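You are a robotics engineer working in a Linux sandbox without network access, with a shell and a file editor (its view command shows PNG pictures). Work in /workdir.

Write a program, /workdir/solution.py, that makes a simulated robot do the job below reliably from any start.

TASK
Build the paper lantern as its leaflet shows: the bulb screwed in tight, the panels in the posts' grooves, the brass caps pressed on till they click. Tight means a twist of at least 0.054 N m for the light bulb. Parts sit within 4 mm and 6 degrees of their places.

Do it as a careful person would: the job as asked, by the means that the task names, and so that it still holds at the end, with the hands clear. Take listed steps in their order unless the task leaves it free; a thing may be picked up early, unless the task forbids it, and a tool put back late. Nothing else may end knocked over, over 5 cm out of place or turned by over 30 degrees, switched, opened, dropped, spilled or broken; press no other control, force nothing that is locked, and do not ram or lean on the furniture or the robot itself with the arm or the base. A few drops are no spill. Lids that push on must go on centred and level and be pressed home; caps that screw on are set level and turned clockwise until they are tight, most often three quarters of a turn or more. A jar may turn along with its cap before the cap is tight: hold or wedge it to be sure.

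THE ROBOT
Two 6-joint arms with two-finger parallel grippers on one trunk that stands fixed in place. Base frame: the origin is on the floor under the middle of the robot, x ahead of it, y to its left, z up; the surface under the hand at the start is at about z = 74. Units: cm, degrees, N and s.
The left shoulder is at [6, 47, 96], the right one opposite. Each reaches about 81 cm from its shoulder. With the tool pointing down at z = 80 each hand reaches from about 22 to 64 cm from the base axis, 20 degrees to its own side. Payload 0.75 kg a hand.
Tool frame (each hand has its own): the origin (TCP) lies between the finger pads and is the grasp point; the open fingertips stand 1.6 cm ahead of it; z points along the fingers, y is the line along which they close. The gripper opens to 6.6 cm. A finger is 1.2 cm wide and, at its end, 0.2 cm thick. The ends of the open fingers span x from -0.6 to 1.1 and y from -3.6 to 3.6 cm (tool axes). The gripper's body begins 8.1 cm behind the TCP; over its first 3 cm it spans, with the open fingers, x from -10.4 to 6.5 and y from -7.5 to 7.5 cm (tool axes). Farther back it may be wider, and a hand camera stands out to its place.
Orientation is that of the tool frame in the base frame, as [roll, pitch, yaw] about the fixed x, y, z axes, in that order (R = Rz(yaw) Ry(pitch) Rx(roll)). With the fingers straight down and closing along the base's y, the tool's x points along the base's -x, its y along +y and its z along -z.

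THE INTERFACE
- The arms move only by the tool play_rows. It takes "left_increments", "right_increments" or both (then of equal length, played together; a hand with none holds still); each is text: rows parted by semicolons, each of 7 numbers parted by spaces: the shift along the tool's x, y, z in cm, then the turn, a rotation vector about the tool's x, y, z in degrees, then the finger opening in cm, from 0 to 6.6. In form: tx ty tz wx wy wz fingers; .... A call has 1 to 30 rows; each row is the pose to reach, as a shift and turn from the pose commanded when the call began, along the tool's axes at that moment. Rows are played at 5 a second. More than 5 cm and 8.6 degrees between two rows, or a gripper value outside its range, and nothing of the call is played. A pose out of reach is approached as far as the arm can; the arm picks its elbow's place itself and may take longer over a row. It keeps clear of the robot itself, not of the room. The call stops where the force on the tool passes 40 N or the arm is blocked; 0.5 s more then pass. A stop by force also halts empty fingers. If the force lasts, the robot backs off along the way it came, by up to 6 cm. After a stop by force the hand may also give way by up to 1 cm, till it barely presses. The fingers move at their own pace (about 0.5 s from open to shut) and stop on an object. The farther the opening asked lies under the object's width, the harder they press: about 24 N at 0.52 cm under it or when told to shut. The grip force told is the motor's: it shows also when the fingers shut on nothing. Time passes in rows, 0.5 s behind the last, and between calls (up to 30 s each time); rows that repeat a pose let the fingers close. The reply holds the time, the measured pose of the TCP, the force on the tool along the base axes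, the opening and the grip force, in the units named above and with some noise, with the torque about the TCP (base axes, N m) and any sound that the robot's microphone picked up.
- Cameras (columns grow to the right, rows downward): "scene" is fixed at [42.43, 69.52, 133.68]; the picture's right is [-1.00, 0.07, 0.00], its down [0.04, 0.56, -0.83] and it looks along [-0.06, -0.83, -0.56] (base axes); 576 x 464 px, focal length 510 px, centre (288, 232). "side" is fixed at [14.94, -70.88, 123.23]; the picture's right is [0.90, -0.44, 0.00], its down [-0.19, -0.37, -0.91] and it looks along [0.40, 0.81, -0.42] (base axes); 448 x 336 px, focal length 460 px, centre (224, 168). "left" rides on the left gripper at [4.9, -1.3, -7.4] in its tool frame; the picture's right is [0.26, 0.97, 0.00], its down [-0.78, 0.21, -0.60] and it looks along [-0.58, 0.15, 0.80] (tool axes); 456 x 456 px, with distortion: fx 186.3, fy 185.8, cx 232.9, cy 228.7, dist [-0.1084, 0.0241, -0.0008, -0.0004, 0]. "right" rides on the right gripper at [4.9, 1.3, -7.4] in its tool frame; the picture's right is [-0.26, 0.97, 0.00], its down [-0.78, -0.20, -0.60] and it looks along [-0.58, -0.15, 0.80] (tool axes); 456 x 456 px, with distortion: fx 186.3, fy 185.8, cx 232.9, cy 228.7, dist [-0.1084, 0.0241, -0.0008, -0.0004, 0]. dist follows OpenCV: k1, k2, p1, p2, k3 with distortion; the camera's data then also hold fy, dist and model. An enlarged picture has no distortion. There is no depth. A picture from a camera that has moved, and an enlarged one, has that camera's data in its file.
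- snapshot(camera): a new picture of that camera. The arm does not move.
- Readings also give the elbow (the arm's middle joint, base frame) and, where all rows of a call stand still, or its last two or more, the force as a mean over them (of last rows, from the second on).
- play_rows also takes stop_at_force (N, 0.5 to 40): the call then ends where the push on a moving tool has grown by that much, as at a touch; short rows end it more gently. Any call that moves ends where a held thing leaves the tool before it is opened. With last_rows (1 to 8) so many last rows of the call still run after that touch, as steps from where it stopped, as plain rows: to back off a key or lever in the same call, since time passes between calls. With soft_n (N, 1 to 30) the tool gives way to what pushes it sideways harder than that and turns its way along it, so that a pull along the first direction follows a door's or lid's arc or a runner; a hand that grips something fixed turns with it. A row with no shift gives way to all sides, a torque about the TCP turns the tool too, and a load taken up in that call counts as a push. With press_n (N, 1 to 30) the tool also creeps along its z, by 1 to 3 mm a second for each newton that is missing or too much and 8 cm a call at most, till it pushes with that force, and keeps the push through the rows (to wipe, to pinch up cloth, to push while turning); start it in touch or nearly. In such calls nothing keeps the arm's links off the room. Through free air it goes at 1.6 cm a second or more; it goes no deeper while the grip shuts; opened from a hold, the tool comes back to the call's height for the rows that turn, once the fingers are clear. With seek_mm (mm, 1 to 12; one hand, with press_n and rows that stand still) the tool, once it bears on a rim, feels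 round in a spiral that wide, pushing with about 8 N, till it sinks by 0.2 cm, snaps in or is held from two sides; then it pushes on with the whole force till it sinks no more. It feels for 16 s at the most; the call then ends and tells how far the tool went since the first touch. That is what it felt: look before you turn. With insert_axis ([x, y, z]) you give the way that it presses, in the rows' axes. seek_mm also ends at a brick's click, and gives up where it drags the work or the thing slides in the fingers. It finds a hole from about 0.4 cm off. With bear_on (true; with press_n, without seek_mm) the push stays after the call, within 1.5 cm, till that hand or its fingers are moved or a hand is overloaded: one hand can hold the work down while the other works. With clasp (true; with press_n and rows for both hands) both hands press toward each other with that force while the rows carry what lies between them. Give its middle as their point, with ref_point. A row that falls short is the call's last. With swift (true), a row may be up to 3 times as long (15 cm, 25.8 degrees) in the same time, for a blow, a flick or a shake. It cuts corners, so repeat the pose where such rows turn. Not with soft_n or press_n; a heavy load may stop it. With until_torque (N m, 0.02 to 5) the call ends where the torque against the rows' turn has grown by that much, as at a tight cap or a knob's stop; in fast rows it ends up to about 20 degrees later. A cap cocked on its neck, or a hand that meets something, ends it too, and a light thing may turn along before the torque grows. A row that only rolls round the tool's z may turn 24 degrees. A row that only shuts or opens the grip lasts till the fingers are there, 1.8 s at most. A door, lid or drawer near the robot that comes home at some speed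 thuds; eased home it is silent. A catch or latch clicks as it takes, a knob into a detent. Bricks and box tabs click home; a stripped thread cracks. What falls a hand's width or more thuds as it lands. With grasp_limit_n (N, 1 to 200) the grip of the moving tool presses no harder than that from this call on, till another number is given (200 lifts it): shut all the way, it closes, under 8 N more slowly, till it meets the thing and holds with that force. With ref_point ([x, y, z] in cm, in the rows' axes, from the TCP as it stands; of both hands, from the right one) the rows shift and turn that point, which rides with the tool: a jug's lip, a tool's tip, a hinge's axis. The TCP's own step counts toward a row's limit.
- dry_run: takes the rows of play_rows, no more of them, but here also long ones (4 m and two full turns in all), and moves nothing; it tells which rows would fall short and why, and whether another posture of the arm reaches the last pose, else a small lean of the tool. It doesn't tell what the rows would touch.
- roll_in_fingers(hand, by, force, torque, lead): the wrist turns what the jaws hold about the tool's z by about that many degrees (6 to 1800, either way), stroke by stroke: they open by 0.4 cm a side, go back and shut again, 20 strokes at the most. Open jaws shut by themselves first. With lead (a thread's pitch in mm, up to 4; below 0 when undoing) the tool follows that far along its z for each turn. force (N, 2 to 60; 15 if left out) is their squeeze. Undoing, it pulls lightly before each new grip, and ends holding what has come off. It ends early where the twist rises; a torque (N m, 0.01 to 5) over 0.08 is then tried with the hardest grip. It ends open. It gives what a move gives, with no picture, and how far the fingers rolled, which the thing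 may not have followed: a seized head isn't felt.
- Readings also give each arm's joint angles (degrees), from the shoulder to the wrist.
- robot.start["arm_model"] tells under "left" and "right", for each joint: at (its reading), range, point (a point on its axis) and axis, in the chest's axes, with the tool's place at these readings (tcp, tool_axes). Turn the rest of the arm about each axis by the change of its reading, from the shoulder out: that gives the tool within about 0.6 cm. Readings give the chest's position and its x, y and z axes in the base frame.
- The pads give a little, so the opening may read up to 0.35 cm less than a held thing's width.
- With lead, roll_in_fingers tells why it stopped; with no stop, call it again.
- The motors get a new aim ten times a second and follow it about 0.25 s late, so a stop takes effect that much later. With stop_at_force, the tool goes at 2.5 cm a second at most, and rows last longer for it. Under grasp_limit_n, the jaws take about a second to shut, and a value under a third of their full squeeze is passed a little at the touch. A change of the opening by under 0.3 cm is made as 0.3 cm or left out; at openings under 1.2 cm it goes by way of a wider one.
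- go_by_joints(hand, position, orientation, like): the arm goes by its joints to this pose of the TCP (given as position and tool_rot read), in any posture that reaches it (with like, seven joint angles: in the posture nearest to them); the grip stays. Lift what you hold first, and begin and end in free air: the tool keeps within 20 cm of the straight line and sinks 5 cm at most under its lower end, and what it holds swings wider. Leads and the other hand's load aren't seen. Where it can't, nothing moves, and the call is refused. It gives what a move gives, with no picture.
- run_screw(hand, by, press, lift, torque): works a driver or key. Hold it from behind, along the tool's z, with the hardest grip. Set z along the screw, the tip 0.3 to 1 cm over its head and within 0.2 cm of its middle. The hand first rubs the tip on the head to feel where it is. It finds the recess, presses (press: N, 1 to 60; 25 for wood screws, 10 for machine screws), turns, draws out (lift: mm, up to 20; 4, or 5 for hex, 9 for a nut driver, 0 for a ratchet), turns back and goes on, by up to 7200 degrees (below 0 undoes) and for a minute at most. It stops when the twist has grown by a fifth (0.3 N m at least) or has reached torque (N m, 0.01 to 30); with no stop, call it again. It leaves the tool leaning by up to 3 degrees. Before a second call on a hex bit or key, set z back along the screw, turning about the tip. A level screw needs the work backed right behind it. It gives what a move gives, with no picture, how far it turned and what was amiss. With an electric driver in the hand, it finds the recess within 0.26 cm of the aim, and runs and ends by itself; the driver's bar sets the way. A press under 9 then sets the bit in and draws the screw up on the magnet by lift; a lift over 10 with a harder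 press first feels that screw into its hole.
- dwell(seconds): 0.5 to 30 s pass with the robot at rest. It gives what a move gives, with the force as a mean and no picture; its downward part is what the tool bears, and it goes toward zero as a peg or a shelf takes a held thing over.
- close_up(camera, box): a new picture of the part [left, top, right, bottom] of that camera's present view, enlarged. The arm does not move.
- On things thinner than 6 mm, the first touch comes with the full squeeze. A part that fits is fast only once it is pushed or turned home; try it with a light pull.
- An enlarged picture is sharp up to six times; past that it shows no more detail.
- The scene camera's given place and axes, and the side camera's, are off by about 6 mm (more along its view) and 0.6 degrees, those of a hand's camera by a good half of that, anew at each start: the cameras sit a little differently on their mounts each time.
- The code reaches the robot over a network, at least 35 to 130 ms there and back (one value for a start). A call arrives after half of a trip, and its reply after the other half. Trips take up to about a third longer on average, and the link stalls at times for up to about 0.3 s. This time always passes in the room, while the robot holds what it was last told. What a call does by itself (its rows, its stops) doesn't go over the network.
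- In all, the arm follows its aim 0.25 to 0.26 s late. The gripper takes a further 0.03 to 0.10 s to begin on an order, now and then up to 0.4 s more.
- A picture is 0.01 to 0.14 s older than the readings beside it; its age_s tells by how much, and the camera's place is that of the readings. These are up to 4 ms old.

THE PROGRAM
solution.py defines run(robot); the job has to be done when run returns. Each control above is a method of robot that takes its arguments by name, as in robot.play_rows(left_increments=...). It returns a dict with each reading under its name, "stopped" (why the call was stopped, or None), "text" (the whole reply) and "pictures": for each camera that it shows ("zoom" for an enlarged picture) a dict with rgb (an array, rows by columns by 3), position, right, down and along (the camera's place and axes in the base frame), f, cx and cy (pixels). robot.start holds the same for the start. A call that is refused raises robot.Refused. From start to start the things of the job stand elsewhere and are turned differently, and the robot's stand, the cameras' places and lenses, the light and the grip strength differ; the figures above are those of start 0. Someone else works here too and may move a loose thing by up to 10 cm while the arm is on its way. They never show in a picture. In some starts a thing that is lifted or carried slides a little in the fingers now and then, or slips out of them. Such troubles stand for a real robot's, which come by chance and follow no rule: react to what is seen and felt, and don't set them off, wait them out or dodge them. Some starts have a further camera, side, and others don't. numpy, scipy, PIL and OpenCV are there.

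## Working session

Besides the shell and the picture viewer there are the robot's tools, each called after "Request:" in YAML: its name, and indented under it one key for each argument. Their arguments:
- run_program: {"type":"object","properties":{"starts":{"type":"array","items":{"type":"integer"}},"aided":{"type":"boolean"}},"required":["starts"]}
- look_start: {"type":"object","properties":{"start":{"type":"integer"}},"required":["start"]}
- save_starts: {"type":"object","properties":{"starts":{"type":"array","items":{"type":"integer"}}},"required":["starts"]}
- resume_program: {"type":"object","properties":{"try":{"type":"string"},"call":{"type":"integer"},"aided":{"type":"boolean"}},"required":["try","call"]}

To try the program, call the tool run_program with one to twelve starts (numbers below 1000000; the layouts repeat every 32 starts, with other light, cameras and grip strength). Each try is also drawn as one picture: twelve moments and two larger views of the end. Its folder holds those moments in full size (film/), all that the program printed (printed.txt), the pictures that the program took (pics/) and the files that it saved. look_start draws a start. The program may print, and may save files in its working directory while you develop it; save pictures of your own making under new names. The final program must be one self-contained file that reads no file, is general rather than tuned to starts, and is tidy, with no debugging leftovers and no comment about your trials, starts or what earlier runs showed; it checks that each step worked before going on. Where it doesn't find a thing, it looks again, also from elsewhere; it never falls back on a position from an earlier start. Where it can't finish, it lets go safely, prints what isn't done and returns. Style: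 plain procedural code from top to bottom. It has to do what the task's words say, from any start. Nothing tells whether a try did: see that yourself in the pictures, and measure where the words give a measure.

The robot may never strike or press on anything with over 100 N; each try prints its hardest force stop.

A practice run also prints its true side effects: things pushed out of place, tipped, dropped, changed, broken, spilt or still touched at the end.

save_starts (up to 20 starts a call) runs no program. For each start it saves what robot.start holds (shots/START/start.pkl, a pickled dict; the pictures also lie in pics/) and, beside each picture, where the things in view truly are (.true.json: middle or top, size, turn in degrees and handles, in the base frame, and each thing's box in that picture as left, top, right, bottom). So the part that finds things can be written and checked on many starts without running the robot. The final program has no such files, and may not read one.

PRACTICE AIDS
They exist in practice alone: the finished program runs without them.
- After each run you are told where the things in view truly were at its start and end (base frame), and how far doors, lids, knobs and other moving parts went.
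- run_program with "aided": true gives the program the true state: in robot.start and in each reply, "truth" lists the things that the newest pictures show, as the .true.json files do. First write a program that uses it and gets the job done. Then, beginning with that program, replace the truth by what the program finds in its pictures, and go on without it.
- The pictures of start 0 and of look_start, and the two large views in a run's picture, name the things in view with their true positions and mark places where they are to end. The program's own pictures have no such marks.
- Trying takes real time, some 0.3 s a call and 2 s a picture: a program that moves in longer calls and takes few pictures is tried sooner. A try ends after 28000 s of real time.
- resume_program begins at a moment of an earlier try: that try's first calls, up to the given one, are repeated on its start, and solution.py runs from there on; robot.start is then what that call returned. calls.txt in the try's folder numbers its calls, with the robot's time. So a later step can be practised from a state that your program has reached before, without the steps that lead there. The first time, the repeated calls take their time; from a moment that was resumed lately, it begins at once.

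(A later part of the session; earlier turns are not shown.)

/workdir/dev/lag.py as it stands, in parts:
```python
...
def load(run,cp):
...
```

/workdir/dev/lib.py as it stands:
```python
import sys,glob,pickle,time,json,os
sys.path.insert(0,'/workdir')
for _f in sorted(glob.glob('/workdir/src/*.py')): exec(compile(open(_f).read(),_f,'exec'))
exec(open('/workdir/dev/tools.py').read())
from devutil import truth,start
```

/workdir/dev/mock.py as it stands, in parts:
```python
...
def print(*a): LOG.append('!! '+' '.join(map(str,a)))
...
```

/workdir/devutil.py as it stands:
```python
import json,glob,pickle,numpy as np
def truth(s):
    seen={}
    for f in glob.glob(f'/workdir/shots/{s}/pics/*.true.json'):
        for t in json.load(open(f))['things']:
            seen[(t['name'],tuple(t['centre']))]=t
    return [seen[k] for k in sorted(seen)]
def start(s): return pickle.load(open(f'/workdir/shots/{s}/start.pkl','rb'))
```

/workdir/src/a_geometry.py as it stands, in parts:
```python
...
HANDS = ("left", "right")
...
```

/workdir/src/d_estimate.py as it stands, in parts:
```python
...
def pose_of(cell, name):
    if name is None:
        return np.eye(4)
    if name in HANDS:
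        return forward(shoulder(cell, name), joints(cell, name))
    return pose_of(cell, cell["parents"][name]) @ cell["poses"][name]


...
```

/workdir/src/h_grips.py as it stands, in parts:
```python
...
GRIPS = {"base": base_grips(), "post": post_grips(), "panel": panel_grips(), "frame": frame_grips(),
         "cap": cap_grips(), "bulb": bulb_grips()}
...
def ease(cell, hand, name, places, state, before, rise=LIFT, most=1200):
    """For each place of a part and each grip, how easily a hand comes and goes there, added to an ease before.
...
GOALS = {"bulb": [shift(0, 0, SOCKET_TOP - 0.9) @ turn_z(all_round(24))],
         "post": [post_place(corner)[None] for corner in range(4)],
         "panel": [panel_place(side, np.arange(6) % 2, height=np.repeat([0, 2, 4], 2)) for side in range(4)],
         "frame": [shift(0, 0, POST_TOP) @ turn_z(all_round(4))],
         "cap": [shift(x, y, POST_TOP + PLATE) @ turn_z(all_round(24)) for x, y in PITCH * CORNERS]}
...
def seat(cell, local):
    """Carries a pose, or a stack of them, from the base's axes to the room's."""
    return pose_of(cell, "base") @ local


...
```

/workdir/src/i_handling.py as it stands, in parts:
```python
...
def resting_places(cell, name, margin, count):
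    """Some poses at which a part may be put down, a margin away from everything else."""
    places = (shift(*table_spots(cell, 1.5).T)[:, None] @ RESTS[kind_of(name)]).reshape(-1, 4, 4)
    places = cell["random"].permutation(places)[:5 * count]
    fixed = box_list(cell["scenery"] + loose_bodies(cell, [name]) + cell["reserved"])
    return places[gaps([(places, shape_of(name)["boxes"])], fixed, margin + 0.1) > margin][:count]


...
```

```bash
cd /workdir; n=$(grep -n "pick_up left panel 1" runs/032_start43/log.txt | head -1 | cut -d: -f1); sed -n "$n,\$p" runs/032_start43/log.txt | awk '!/   see /' | head -20 | sed 's/np.float64//g' | cut -c1-170; python3 - <<'EOF'
exec(open('/workdir/dev/lib.py').read())
for n,k,kw,r in pickle.load(open('/workdir/runs/032_start43/calls.pkl','rb')):
    if 400<=n<=444: print(n,r['left_position'],r['left_tool_rot'],r['left_joint angles'],r['left_force'])
EOF
grep -n "JOINT_RANGE" src/a_*.py | head -3
```

```text
[387 705s] pick_up left panel 1 lean -50 az -89 at [-1.31  0.   12.87] [48.04 19.34 74.46] yaw 89.4 tilt 2.1
[395 715s]   -> line_up None sd 0.163 mm [480.1 169.  794.2] deg [-1.7 -1.2 89.8]
[395 715s]   -> pick_up width 0.39
[402 719s]   -> line_up base sd 0.054 mm [ 61.6  17.8 190.8] deg [  0.1  -0.8 100.9]
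[404 724s]   -> hover mm [-0.3 -1.7  0.7] deg [-0.3  0.2  0.2]
[405 725s]   -> ease_in mm [-6.6  1.6  6.2] deg [-1.1  0.9 -0.7] F [0. 0. 0.] read [ 3.2 -3.8  7.2]
[407 733s]   -> ease_in mm [-6.5  5.6  5.7] deg [ 0.1  0.6 -0.4] F [0. 0. 0.] read [-6.8  3.4  1.5]
[408 737s]   -> ease_in mm [-11.    6.3   5.6] deg [-0.   0.9 -0.5] F [0. 0. 0.] read [-7.3  1.7  2.1]
[409 743s]   -> ease_in mm [-5.6  4.1  3.4] deg [-0.1  0.3 -0.3] F [0. 0. 0.] read [-8.6  3.4  0.8]
[414 743s]   -> line_up base sd 0.038 mm [ 51.1  45.5 176.6] deg [ 19.6 -19.2  87.9]
[414 743s]   -> in_grooves False [[[14.4, -0.03], [5.51, 0.22]], [[0.03, -2.4], [0.08, 6.2]]]
[418 768s]   -> ease_in mm [-10.3   7.7   6.7] deg [-0.2  0.7 -1.1] F [0. 0. 0.] read [-6.7 -0.1  4.1]
[427 786s]   -> line_up base sd 0.119 mm [ 48.7  50.  176.4] deg [ 22.8 -25.3  86.7]
[427 786s]   -> in_grooves False [[[14.7, -0.01], [6.26, 0.3]], [[-0.43, -3.07], [-0.07, 5.08]]]
[428 790s]   -> ease_in mm [ 2.1  0.6 -2.9] deg [ 0.7 -0.3 -0.1] F [0. 0. 0.] read [-3.6  3.1  2.5]
[432 792s]   -> line_up base sd 0.102 mm [ 63.1  -1.4 201.1] deg [  1.4   0.7 101. ]
[436 797s]   -> hover mm [ 5.  -8.8 11.1] deg [-0.1  1.   0.9]
[437 798s]   -> ease_in mm [ 3.5 -8.4 32.5] deg [-0.5  2.7  0.7] F [0. 0. 0.] read [-8.4 11.  32.7]
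[439 806s]   -> ease_in mm [ 1.2 -9.2 27.7] deg [-0.5  2.5  0.6] F [0. 0. 0.] read [-9.1 11.1 26.2]
[440 810s]   -> ease_in mm [ 2.5 -8.4 11.3] deg [-1.   1.3  1.1] F [0. 0. 0.] read [-3.4  4.6 15.4]
403 [52.19, 4.7, 104.11] [-176.9, -49.2, -81.6] [32.7, 32.1, 0.0, 60.2, 40.3, 55.7, 118.8] [-6.3, 3.8, 3.3]
404 [52.22, 4.67, 103.59] [-177.0, -49.0, -81.4] [32.7, 32.3, 0.0, 60.6, 40.3, 55.3, 118.6] [2.0, 0.7, 5.2]
405 [51.76, 4.11, 102.14] [-175.7, -49.6, -83.4] [33.4, 32.3, 0.0, 63.7, 42.3, 52.4, 115.0] [3.2, -3.8, 7.2]
406 [51.34, 4.78, 102.23] [-176.4, -49.5, -83.0] [32.9, 30.9, 0.0, 65.8, 43.0, 52.6, 114.1] [-5.7, 1.7, 0.3]
407 [51.65, 4.72, 102.09] [-177.6, -49.3, -81.6] [32.8, 31.8, 0.0, 64.6, 42.7, 53.2, 115.3] [-6.8, 3.4, 1.5]
408 [50.3, 4.79, 102.02] [-177.9, -49.4, -92.4] [31.4, 34.5, 0.0, 60.0, 46.3, 63.3, 106.6] [-7.3, 1.7, 2.1]
409 [50.52, 4.6, 101.79] [-177.9, -48.8, -92.2] [31.7, 35.3, 0.0, 58.7, 45.4, 63.5, 107.5] [-8.6, 3.4, 0.8]
415 [49.87, 4.18, 101.04] [-178.5, -56.0, -94.7] [30.5, 35.5, 0.0, 63.7, 56.3, 62.1, 97.0] [7.3, -6.7, 4.6]
416 [49.71, 4.18, 100.82] [-175.2, -69.7, -97.1] [28.5, 34.8, 0.0, 73.7, 77.0, 59.5, 78.0] [8.4, -5.2, 2.7]
417 [49.64, 4.26, 100.37] [-171.1, -73.9, -99.4] [28.3, 34.5, 0.0, 78.1, 84.7, 58.3, 70.3] [7.7, -6.2, 1.2]
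418 [49.69, 4.13, 100.34] [-173.0, -74.0, -97.9] [28.3, 35.0, 0.0, 77.2, 84.4, 58.8, 71.2] [-6.7, -0.1, 4.1]
422 [49.73, 4.13, 100.33] [-173.1, -74.0, -97.7] [28.3, 35.1, 0.0, 77.1, 84.4, 58.8, 71.3] [-6.0, 0.1, 2.6]
424 [49.74, 4.13, 100.32] [-173.1, -74.0, -97.7] [28.3, 35.1, 0.0, 77.1, 84.4, 58.8, 71.3] [-5.7, 0.4, 3.7]
426 [49.74, 4.13, 100.31] [-173.2, -74.0, -97.7] [28.3, 35.1, 0.0, 77.1, 84.4, 58.8, 71.3] [-5.4, 0.2, 4.0]
428 [50.53, 4.79, 104.19] [1.0, -75.5, 88.9] [27.2, 41.5, 0.0, 79.3, 117.1, 75.6, 52.4] [-3.6, 3.1, 2.5]
429 [51.7, 4.32, 105.01] [-4.0, -74.5, 105.0] [29.5, 38.0, 0.0, 85.0, 127.5, 67.8, 42.6] [7.0, -2.8, -1.3]
433 [51.83, 4.77, 104.84] [-9.0, -70.9, 110.0] [29.2, 39.7, 0.0, 84.7, 129.9, 71.5, 38.9] [-5.3, 6.2, 20.1]
434 [52.36, 5.05, 103.19] [-7.0, -72.6, 108.9] [28.7, 40.9, 0.0, 84.9, 129.5, 70.9, 38.7] [2.5, 3.2, 14.9]
435 [52.24, 4.97, 103.16] [-7.7, -72.8, 109.3] [28.7, 40.8, 0.0, 84.9, 129.2, 70.9, 38.7] [-1.0, 5.7, 19.4]
436 [52.17, 4.88, 103.15] [-8.3, -72.8, 109.9] [28.8, 40.8, 0.0, 84.9, 129.2, 70.9, 38.5] [0.2, 5.6, 20.9]
437 [52.01, 5.05, 103.32] [-8.4, -71.0, 109.7] [28.8, 41.3, 0.0, 84.9, 130.3, 72.7, 37.6] [-8.4, 11.0, 32.7]
438 [51.67, 5.49, 102.87] [-13.1, -70.9, 114.3] [28.5, 41.0, 0.0, 86.5, 129.9, 73.7, 35.5] [-4.5, 8.3, 23.8]
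439 [52.12, 5.5, 102.85] [-8.7, -71.2, 109.9] [28.3, 41.6, 0.0, 85.3, 129.8, 73.4, 37.4] [-9.1, 11.1, 26.2]
440 [50.95, 5.67, 101.19] [-9.8, -72.4, 100.6] [26.4, 45.8, 0.0, 79.7, 120.0, 79.9, 44.5] [-3.4, 4.6, 15.4]
441 [51.14, 5.4, 101.1] [-9.4, -73.0, 100.2] [26.6, 46.1, 0.0, 78.9, 119.6, 79.1, 45.2] [-4.7, 8.0, 13.9]
444 [51.61, 5.93, 101.37] [-7.0, -69.5, 98.2] [26.2, 47.6, 0.0, 77.9, 122.4, 81.8, 44.5] [-6.2, 9.8, 22.1]
136:JOINT_RANGE = DEG * np.array([[-150, -80, 23, -150, 11, -172], [150, 70.5, 168, 150, 124, 172]])
179:    return np.minimum(q - JOINT_RANGE[0], JOINT_RANGE[1] - q).min(-1)
```

```bash
cd /workdir; grep -E "see (39[0-9]|40[0-9]|41[0-4]) " runs/032_start43/log.txt | cut -c1-130; ls runs/032_start43/views | grep -E "^0(39|40|41).*jpg" | tr '\n' ' '; ./vw 032_start43 4 380 395 401 402 410 411 412 413 414
```

```text
[394 715s]    see 394 side panel 1 q0.77 n347 s17 WIDER [-3.49 -0.06  0.16] [-0.2  0.5  0. ]
[395 715s]    see 395 scene panel 1 q0.63 n174 s4  [0.5  0.14 0.15] [ 0.3 -0.3  0.2]
[397 719s]    see 397 right base q0.66 n184 s0  [ 0.01  0.01 -0.01] [0.  0.  0.1]
[397 719s]    see 397 right post 3 q0.93 n94 s0  [ 0.  0. -0.] [-0.   0.2 -0.2]
[397 719s]    see 397 right post 4 q0.70 n90 s1  [-0.    0.    0.01] [ 0.4 -0.6  0.1]
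[397 719s]    see 397 right panel 1 q0.62 n169 s8 WIDER [2.09 0.02 0.22] [ 0.1 -0.2 -0.1]
[398 719s]    see 398 scene base q0.72 n190 s2  [-0.01 -0.03 -0.  ] [ 0.  -0.  -0.1]
[398 719s]    see 398 scene post 3 q0.63 n154 s1  [ 0.01 -0.02 -0.01] [-0.4 -0.3  0.1]
[398 719s]    see 398 scene post 4 q0.73 n124 s2  [0.01 0.01 0.  ] [-0.5  0.4 -0.7]
[398 719s]    see 398 scene panel 1 q0.54 n31 s2  [ 0.15 -0.18  0.01] [-0.9 -0.7  0. ]
[399 719s]    see 399 left base hidden
[399 719s]    see 399 left post 3 hidden
[399 719s]    see 399 left post 4 hidden
[399 719s]    see 399 left panel 1 q0.87 n68 s3 WIDER [ 0.37  0.05 -0.77] [ 0.6 -1.2  0.1]
[400 719s]    see 400 side base q0.16 n99 s3 REJECTED [-0.03 -0.2  -0.05] [-0.   0.  -0.2]
[400 719s]    see 400 side post 3 q0.18 n65 s3 REJECTED [-0.37  0.   -0.05] [-0.1  0.1 -0.1]
[400 719s]    see 400 side post 4 q0.53 n85 s29 WIDER [ 0.41  0.75 -0.16] [-0.2  1.1  1.6]
[400 719s]    see 400 side panel 1 q0.61 n160 s16  [-1.8   0.49 -0.55] [1.2 7.5 2.1]
[401 719s]    see 401 right base q0.70 n195 s0  [ 0.  0. -0.] [0. 0. 0.]
[401 719s]    see 401 right post 3 q0.95 n102 s0  [ 0.  0. -0.] [ 0.  -0.1  0.1]
[401 719s]    see 401 right post 4 q0.61 n118 s7  [-0.1   0.15  0.13] [-1.3 -0.4  1.2]
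[401 719s]    see 401 right panel 1 q0.75 n182 s10 WIDER [ 1.11 -0.44  0.68] [-1.2 -5.8 -2.1]
[402 719s]    see 402 scene base q0.71 n207 s3  [ 0.   -0.02  0.  ] [ 0.  -0.  -0.1]
[402 719s]    see 402 scene post 3 q0.63 n159 s0  [ 0.   -0.01 -0.01] [-0.  0.  0.]
[402 719s]    see 402 scene post 4 q0.78 n123 s14 WIDER [-0.31 -0.19 -0.05] [ 2.1 -0.7 -3.6]
[402 719s]    see 402 scene panel 1 q0.65 n55 s4  [ 0.1  -0.08 -0.02] [-0.3 -0.2 -0.2]
[410 743s]    see 410 right base q0.70 n197 s0  [ 0.01  0.03 -0.  ] [0.  0.  0.2]
[410 743s]    see 410 right post 3 q0.97 n104 s0  [ 0.01  0.   -0.  ] [ 0.2  0.  -0.1]
[410 743s]    see 410 right post 4 q0.69 n91 s6  [-0.01  0.05  0.06] [ 1.5  1.5 -0.3]
[410 743s]    see 410 right panel 1 q0.33 n143 s7 REJECTED [ 1.57  0.13 -0.01] [ 0.5 -7.4 -0. ]
[411 743s]    see 411 side base q0.15 n115 s1 REJECTED [-0.05 -0.   -0.01] [ 0.   0.1 -0. ]
[411 743s]    see 411 side post 3 q0.26 n58 s7 REJECTED [-0.13  0.03 -0.03] [-1.4 -1.2  0.2]
[411 743s]    see 411 side post 4 q0.57 n107 s13 WIDER [ 0.31  0.43 -0.05] [ 0.  -0.4 -0.7]
[411 743s]    see 411 side panel 1 q0.59 n173 s9 WIDER [ 2.18 -0.75  1.1 ] [ -3.5 -13.2  -0.9]
[412 743s]    see 412 left base hidden
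[412 743s]    see 412 left post 3 hidden
[412 743s]    see 412 left post 4 hidden
[412 743s]    see 412 left panel 1 q0.80 n67 s5 WIDER [ 2.48  0.33 -0.05] [ 1.9 -9.7  0. ]
[413 743s]    see 413 scene base q0.70 n220 s1  [ 0.   -0.01 -0.  ] [ 0.  -0.  -0.1]
[413 743s]    see 413 scene post 3 q0.68 n110 s0  [ 0.01 -0.01  0.  ] [-0.2 -0.1  0.4]
[413 743s]    see 413 scene post 4 q0.76 n146 s10 WIDER [-0.29 -0.2  -0.06] [ 2.1 -0.6 -0.7]
[413 743s]    see 413 scene panel 1 q0.86 n77 s4  [0.37 0.23 0.21] [ 0.9 -2.4 -0.5]
[414 743s]    see 414 right base q0.72 n212 s1  [ 0.01  0.01 -0.  ] [-0.  0.  0.]
[414 743s]    see 414 right post 3 q0.96 n109 s0  [ 0. -0. -0.] [ 0.  -0.  -0.1]
[414 743s]    see 414 right post 4 q0.66 n81 s2  [-0.05  0.08 -0.08] [-0.1 -0.   0.7]
[414 743s]    see 414 right panel 1 q0.83 n192 s10  [0.41 0.16 0.2 ] [1.2 0.1 0.1]
0394.jpg 0395.jpg 0397.jpg 0398.jpg 0399.jpg 0400.jpg 0401.jpg 0402.jpg 0410.jpg 0411.jpg 0412.jpg 0413.jpg 0414.jpg 0419.jpg 
```

View /tmp/m.png

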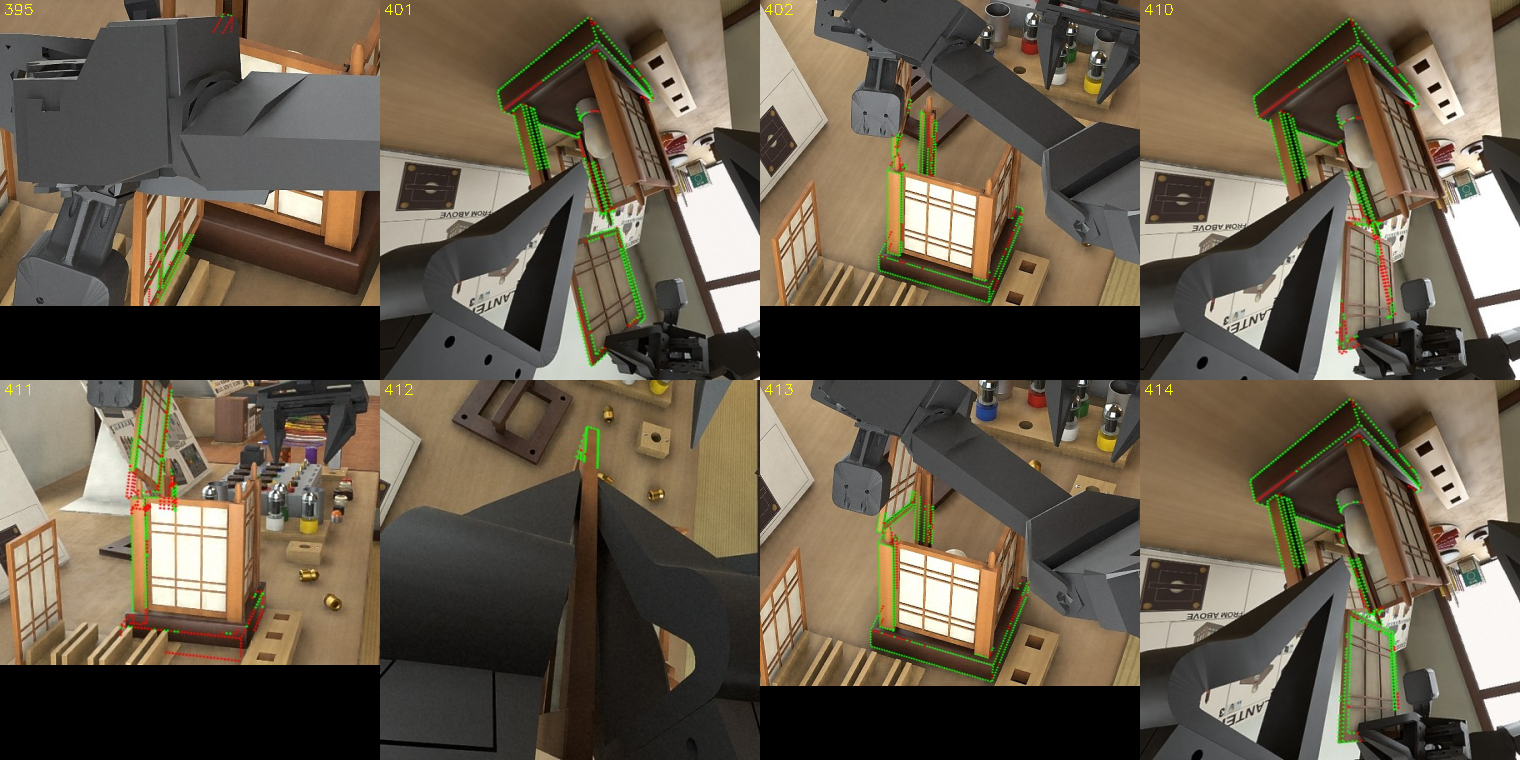

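```bash
cd /workdir; grep -E "see [0-9]+ side" runs/032_start43/log.txt | awk '$4<395' | cut -c1-125 | awk 'NR<=45'; grep -E "COMPARE" runs/032_start43/log.txt | cut -c1-300; for s in 32 33 34 36 37 39 41 42 43 44 45 46; do echo -n "$s: "; for c in side scene; do grep -E "see [0-9]+ $c base q" runs/032_start$s/log.txt | awk -v c=$c '{n++; if($0~/REJECTED/) r++} END{printf "%s %d/%d  ",c,r,n}'; done; echo; done
```

```text
[8 8s]    see 8 side base q0.31 n512 s3 REJECTED [-0.7  -0.67  0.12] [-0.6  0.   0.1]
[58 132s]    see 58 side post 1 q0.78 n88 s2  [ 0.07  0.6  -0.8 ] [ 0.5  0.1 -0.6]
[58 132s]    see 58 side post 2 q0.81 n106 s7  [-0.21  1.48  0.29] [-0.3  0.2 -0.3]
[58 132s]    see 58 side post 3 q0.67 n115 s5 WIDER [ 0.06 -0.33 -0.15] [-1.2 -0.5 -4.4]
[58 132s]    see 58 side post 4 q0.03 n172 s0 REJECTED [ 0.03 -0.02 -0.03] [-0.1  0.  -0.1]
[58 132s]    see 58 side panel 1 q0.33 n266 s3 REJECTED [-1.05 -0.18 -0.28] [-0.   0.  -0.1]
[58 132s]    see 58 side panel 2 q0.31 n248 s2 REJECTED [-0.64 -0.11 -0.21] [-0.  -0.1  0. ]
[58 132s]    see 58 side panel 3 q0.29 n168 s10 REJECTED [-1.88 -0.28 -0.63] [0.  0.4 0. ]
[58 132s]    see 58 side panel 4 q0.28 n180 s7 REJECTED [-1.99 -0.37 -0.51] [-0.   0.2 -0.2]
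[226 429s]    see 226 side base q0.01 n134 s0 REJECTED [-0.02  0.15  0.02] [0. 0. 0.]
[226 429s]    see 226 side post 3 q0.51 n193 s4 WIDER [0.07 0.72 1.18] [-0.8 -0.4 -0. ]
[326 583s]    see 326 side base q0.08 n176 s5 REJECTED [-0.18  0.6   0.04] [ 0.3  0.1 -0.1]
[326 583s]    see 326 side post 2 q0.06 n92 s0 REJECTED [-0.03 -0.02 -0.02] [ 0.  -0.1 -0.1]
[394 715s]    see 394 side panel 1 q0.77 n347 s17 WIDER [-3.49 -0.06  0.16] [-0.2  0.5  0. ]
[72 150s] COMPARE layout 11 base 0.8/-0 bulb 0.6/-1 frame 0.9/-0 post1 0.7/0 post2 0.7/0 post3 0.7/-5 post4 0.7/1 panel1 0.8/-1 panel2 0.8/-1 panel3 0.8/-1 panel4 0.8/-1 cap1 0.6/-3 cap2 0.7/-1 cap3 0.6/-0 cap4 0.8/-0
32: side 0/8  scene 2/32  
33: side 0/24  scene 2/30  
34: side 0/7  scene 2/27  
36: side 1/10  scene 1/29  
37: side 0/4  scene 2/36  
39: side 7/21  scene 12/34  
41: side 0/15  scene 2/30  
42: side 0/6  scene 6/38  
43: side 13/13  scene 6/41  
44: side 0/6  scene 1/29  
45: side 0/12  scene 1/30  
46: side 0/4  scene 1/31  
```

```bash
cd /workdir; head -24 runs/032_start43/log.txt | grep -v REJ | cut -c1-140 | head -8;  ./vw 032_start43 2 560 8 58; sed -n '/^def match_shape/,$p' src/c_edges.py; grep -n "PICTURE_DOUBT =" -A1 src/*.py
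```

```text
[4 8s] ===== find 
[6 8s]    see 6 scene base q0.54 n589 s2  [-0.05 -0.88 -1.53] [ 0.3 -0.2 -3.2]
[6 8s]   -> examine scene camera base [52.5  3. ] True [52.86  1.99 74.  ] yaw 26.8 tilt 0.0
[7 8s]    see 7 scene base q0.56 n574 s0  [-0.01 -0.05 -0.04] [-0. -0.  0.]
[8 8s] ===== find 
[10 8s]    see 10 scene racks q0.48 n951 s4  [ 0.54 -0.92 -0.05] [-0.  -0.3 -0.3]
[10 8s]   -> examine scene camera racks [35. 16.] True [35.76 14.31 73.98] yaw -0.2 tilt 0.1
[10 8s] ===== calibrate left
def match_shape(view, shape, pose, spread, screens=()):
    """Finds a shape near its expected pose in the camera's axes. Gives None where too little of it is in view."""
    if "distance" not in view:
        find_edges(view)
    samples = edge_samples(view, shape, pose, screens)
    if len(samples[0]) < 16 or len(view["edge points"]) < 16:
        return None
    fits = []
    for twist in search_twists(view, *sample_motion(view, pose, *samples[:2]), spread):
        twist, _, agree, _ = settle_on_edges(view, pose, twist, samples, spread)
        fits.append((agree.mean() - 0.005 * twist @ np.linalg.solve(spread, twist), twist))
    twist = max(fits, key=lambda fit: fit[0])[1]
    back = inverse(from_twist(twist))
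    samples = edge_samples(view, shape, pose @ from_twist(twist), [(back @ s, boxes) for s, boxes in screens])
    if len(samples[0]) < 16:
        return None
    twist, information, agree, match = settle_on_edges(view, pose, twist, samples, spread)
    return {"twist": twist, "information": information, "quality": agree.mean(), "count": len(agree),
            "surprise": twist @ np.linalg.solve(spread, twist), "samples": samples, "agree": agree, "match": match}
src/d_estimate.py:9:PICTURE_DOUBT = np.diag([0.008 ** 2] * 3 + [(0.04 * DEG) ** 2] * 3)
src/d_estimate.py-10-
```

View /tmp/m.png

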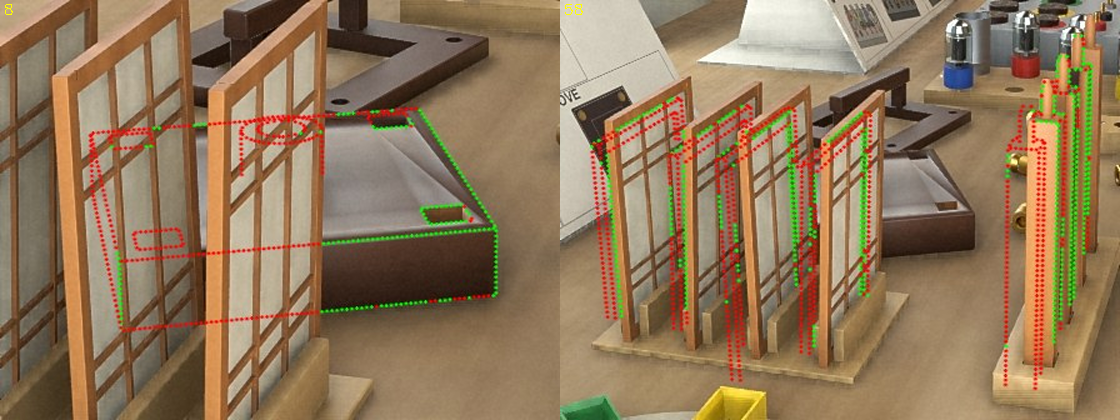

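```bash
cd /workdir; grep CHECKPOINT runs/032_start42/log.txt | tail -3; cat > dev/t_relay.py <<'EOF'
exec(open('/workdir/dev/lib.py').read())
n,label,cell=pickle.load(open(sys.argv[1],'rb'));name=sys.argv[2]
print(cell['fitted'].keys().__len__(),[k for k in range(4) if ('cap',k) not in cell['fitted']],pose_of(cell,name)[:3,3],len(GRIPS['cap']['cost']))
free=dict(cell,parents={**cell['parents'],name:None})
for k in range(4):
    goals=seat(cell,GOALS['cap'][k]);t=time.time()
    G={h:ease(free,h,name,goals,'held',-GRIPS['cap']['cost'],3,3000).max(0) for h in HANDS}
    print(k,goals[0,:2,3].round(1),{h:(G[h].max().round(1),np.isfinite(G[h]).sum()) for h in HANDS},'%.1fs'%(time.time()-t))
k=[k for k in range(4) if ('cap',k) not in cell['fitted']][0];goals=seat(cell,GOALS['cap'][k])
places=resting_places(cell,name,1.5,1500);t=time.time()
V={h:ease(free,h,name,places,'taken',-GRIPS['cap']['cost'],most=30000).max(1) for h in HANDS};print(time.time()-t)
both=V['left']+V['right'];print(np.isfinite(V['left']).sum(),np.isfinite(V['right']).sum(),np.isfinite(both).sum())
for i in np.argsort(-both)[:8]: print(places[i,:3,3].round(1),places[i,:3,2].round(1),V['left'][i].round(1),V['right'][i].round(1))
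EOF
OMP_NUM_THREADS=1 python3 dev/t_relay.py runs/032_start42/$(ls runs/032_start42 | grep cp_ | tail -1) "cap 3" | sed 's/np.float64//g; s/np.int64//g'
```

```text
[507 971s] CHECKPOINT press_cap 12
[554 1047s] CHECKPOINT fit_next 13
[568 1067s] CHECKPOINT press_cap 13
13 [3] [29.4  26.78 74.85] 1512
0 [35.9 -5.8] {'left': ((-3.3), (376)), 'right': ((-19.3), (216))} 3.2s
1 [25.  -5.9] {'left': ((-3.5), (328)), 'right': ((-19.7), (168))} 3.3s
2 [ 25.  -16.7] {'left': ((-3.6), (288)), 'right': ((-19.1), (168))} 2.6s
3 [ 35.9 -16.7] {'left': ((-23.2), (20)), 'right': ((-1.3), (168))} 2.3s
23.376861333847046
445 772 41
[47.1 -6.5 74.1] [0. 0. 1.] -0.4 -0.0
[45.6 -4.9 74.1] [0. 0. 1.] -0.1 -0.3
[45.6 -3.4 74.1] [0. 0. 1.] -0.0 -1.9
[45.6 -3.4 74.1] [0. 0. 1.] -0.0 -1.9
[45.6 -4.9 74.1] [0. 0. 1.] -0.1 -1.9
[26.2  4.1 74.1] [0. 0. 1.] -1.0 -1.1
[26.2  4.1 74.1] [0. 0. 1.] -1.0 -1.1
[44.1 -6.4 74.1] [0. 0. 1.] -0.4 -2.1
```

```bash
cd /workdir; python3 - <<'EOF'
import glob,re,collections
D=collections.defaultdict(list)
for f in glob.glob('/workdir/runs/03[0-2]*/log.txt'):
    L=open(f).read().splitlines()
    for i,l in enumerate(L):
        m=re.search(r'\] pick_up (left|right) (\w+)',l)
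        if m:
            qs=[]
            for x in L[i+1:i+5]:
                s=re.search(r'see \d+ (\w+) %s.* q([\d.]+)'%m.group(2),x)
                if not s or (qs and x.split()[1]!=t): break
                t=x.split()[1];qs.append(float(s.group(2)))
            if qs: D[m.group(2)].append(max(qs))
for k,v in D.items(): print(k,len(v),sorted(v)[:16])
EOF
python3 - <<'EOF'
import pickle
s=pickle.load(open('/workdir/shots/0/start.pkl','rb'));print([k for k in s][:30])
EOF
cat runs/032_start33/calls.txt | sed -n '667,670p'; grep -n "def racks_shape\|\"racks\"" src/b_shapes.py | head; sed -n '/^def kind_of/,/^def shape_of/p;/^SLOTS/,/^$/p' src/b_shapes.py | head -30
```

```text
bulb 38 [0.56, 0.57, 0.59, 0.59, 0.59, 0.61, 0.61, 0.63, 0.63, 0.65, 0.67, 0.67, 0.67, 0.67, 0.67, 0.67]
post 88 [0.57, 0.58, 0.6, 0.6, 0.6, 0.61, 0.62, 0.63, 0.63, 0.64, 0.64, 0.65, 0.65, 0.65, 0.65, 0.65]
panel 84 [0.45, 0.47, 0.47, 0.49, 0.51, 0.52, 0.52, 0.53, 0.53, 0.53, 0.55, 0.55, 0.56, 0.56, 0.56, 0.57]
frame 26 [0.09, 0.62, 0.67, 0.68, 0.69, 0.7, 0.71, 0.71, 0.72, 0.74, 0.74, 0.74, 0.74, 0.75, 0.75, 0.75]
cap 141 [0.0, 0.09, 0.27, 0.28, 0.32, 0.33, 0.35, 0.35, 0.36, 0.56, 0.62, 0.67, 0.68, 0.68, 0.7, 0.71]
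['stopped', 'text', 'time_s', 'left_position', 'left_tool_rot', 'left_force', 'left_ft_torque', 'left_width', 'left_grasp_force', 'left_joint angles', 'left_elbow', 'right_position', 'right_tool_rot', 'right_force', 'right_ft_torque', 'right_width', 'right_grasp_force', 'right_joint angles', 'right_elbow', 'chest position', 'chest axes', 'pictures', 'arm_model']
667 1237.6 s play_rows
668 1238.7 s play_rows
669 1238.8 s close_up
670 1239.1 s close_up
94:def racks_shape():
119:          "cap": cap_shape(), "bulb": bulb_shape(), "racks": racks_shape()}
SLOTS = {**{f"post {k + 1}": shift(0, y, 0) for k, y in enumerate((-7.8, -2.6, 2.6, 7.8))},
         **{f"panel {k + 1}": flat_pose(x, 4.5, np.pi / 2, 0.4) for k, x in enumerate((12, 16, 20, 24))}}

def kind_of(name):
    return name.rstrip("0123456789 ")


def shape_of(name):
```

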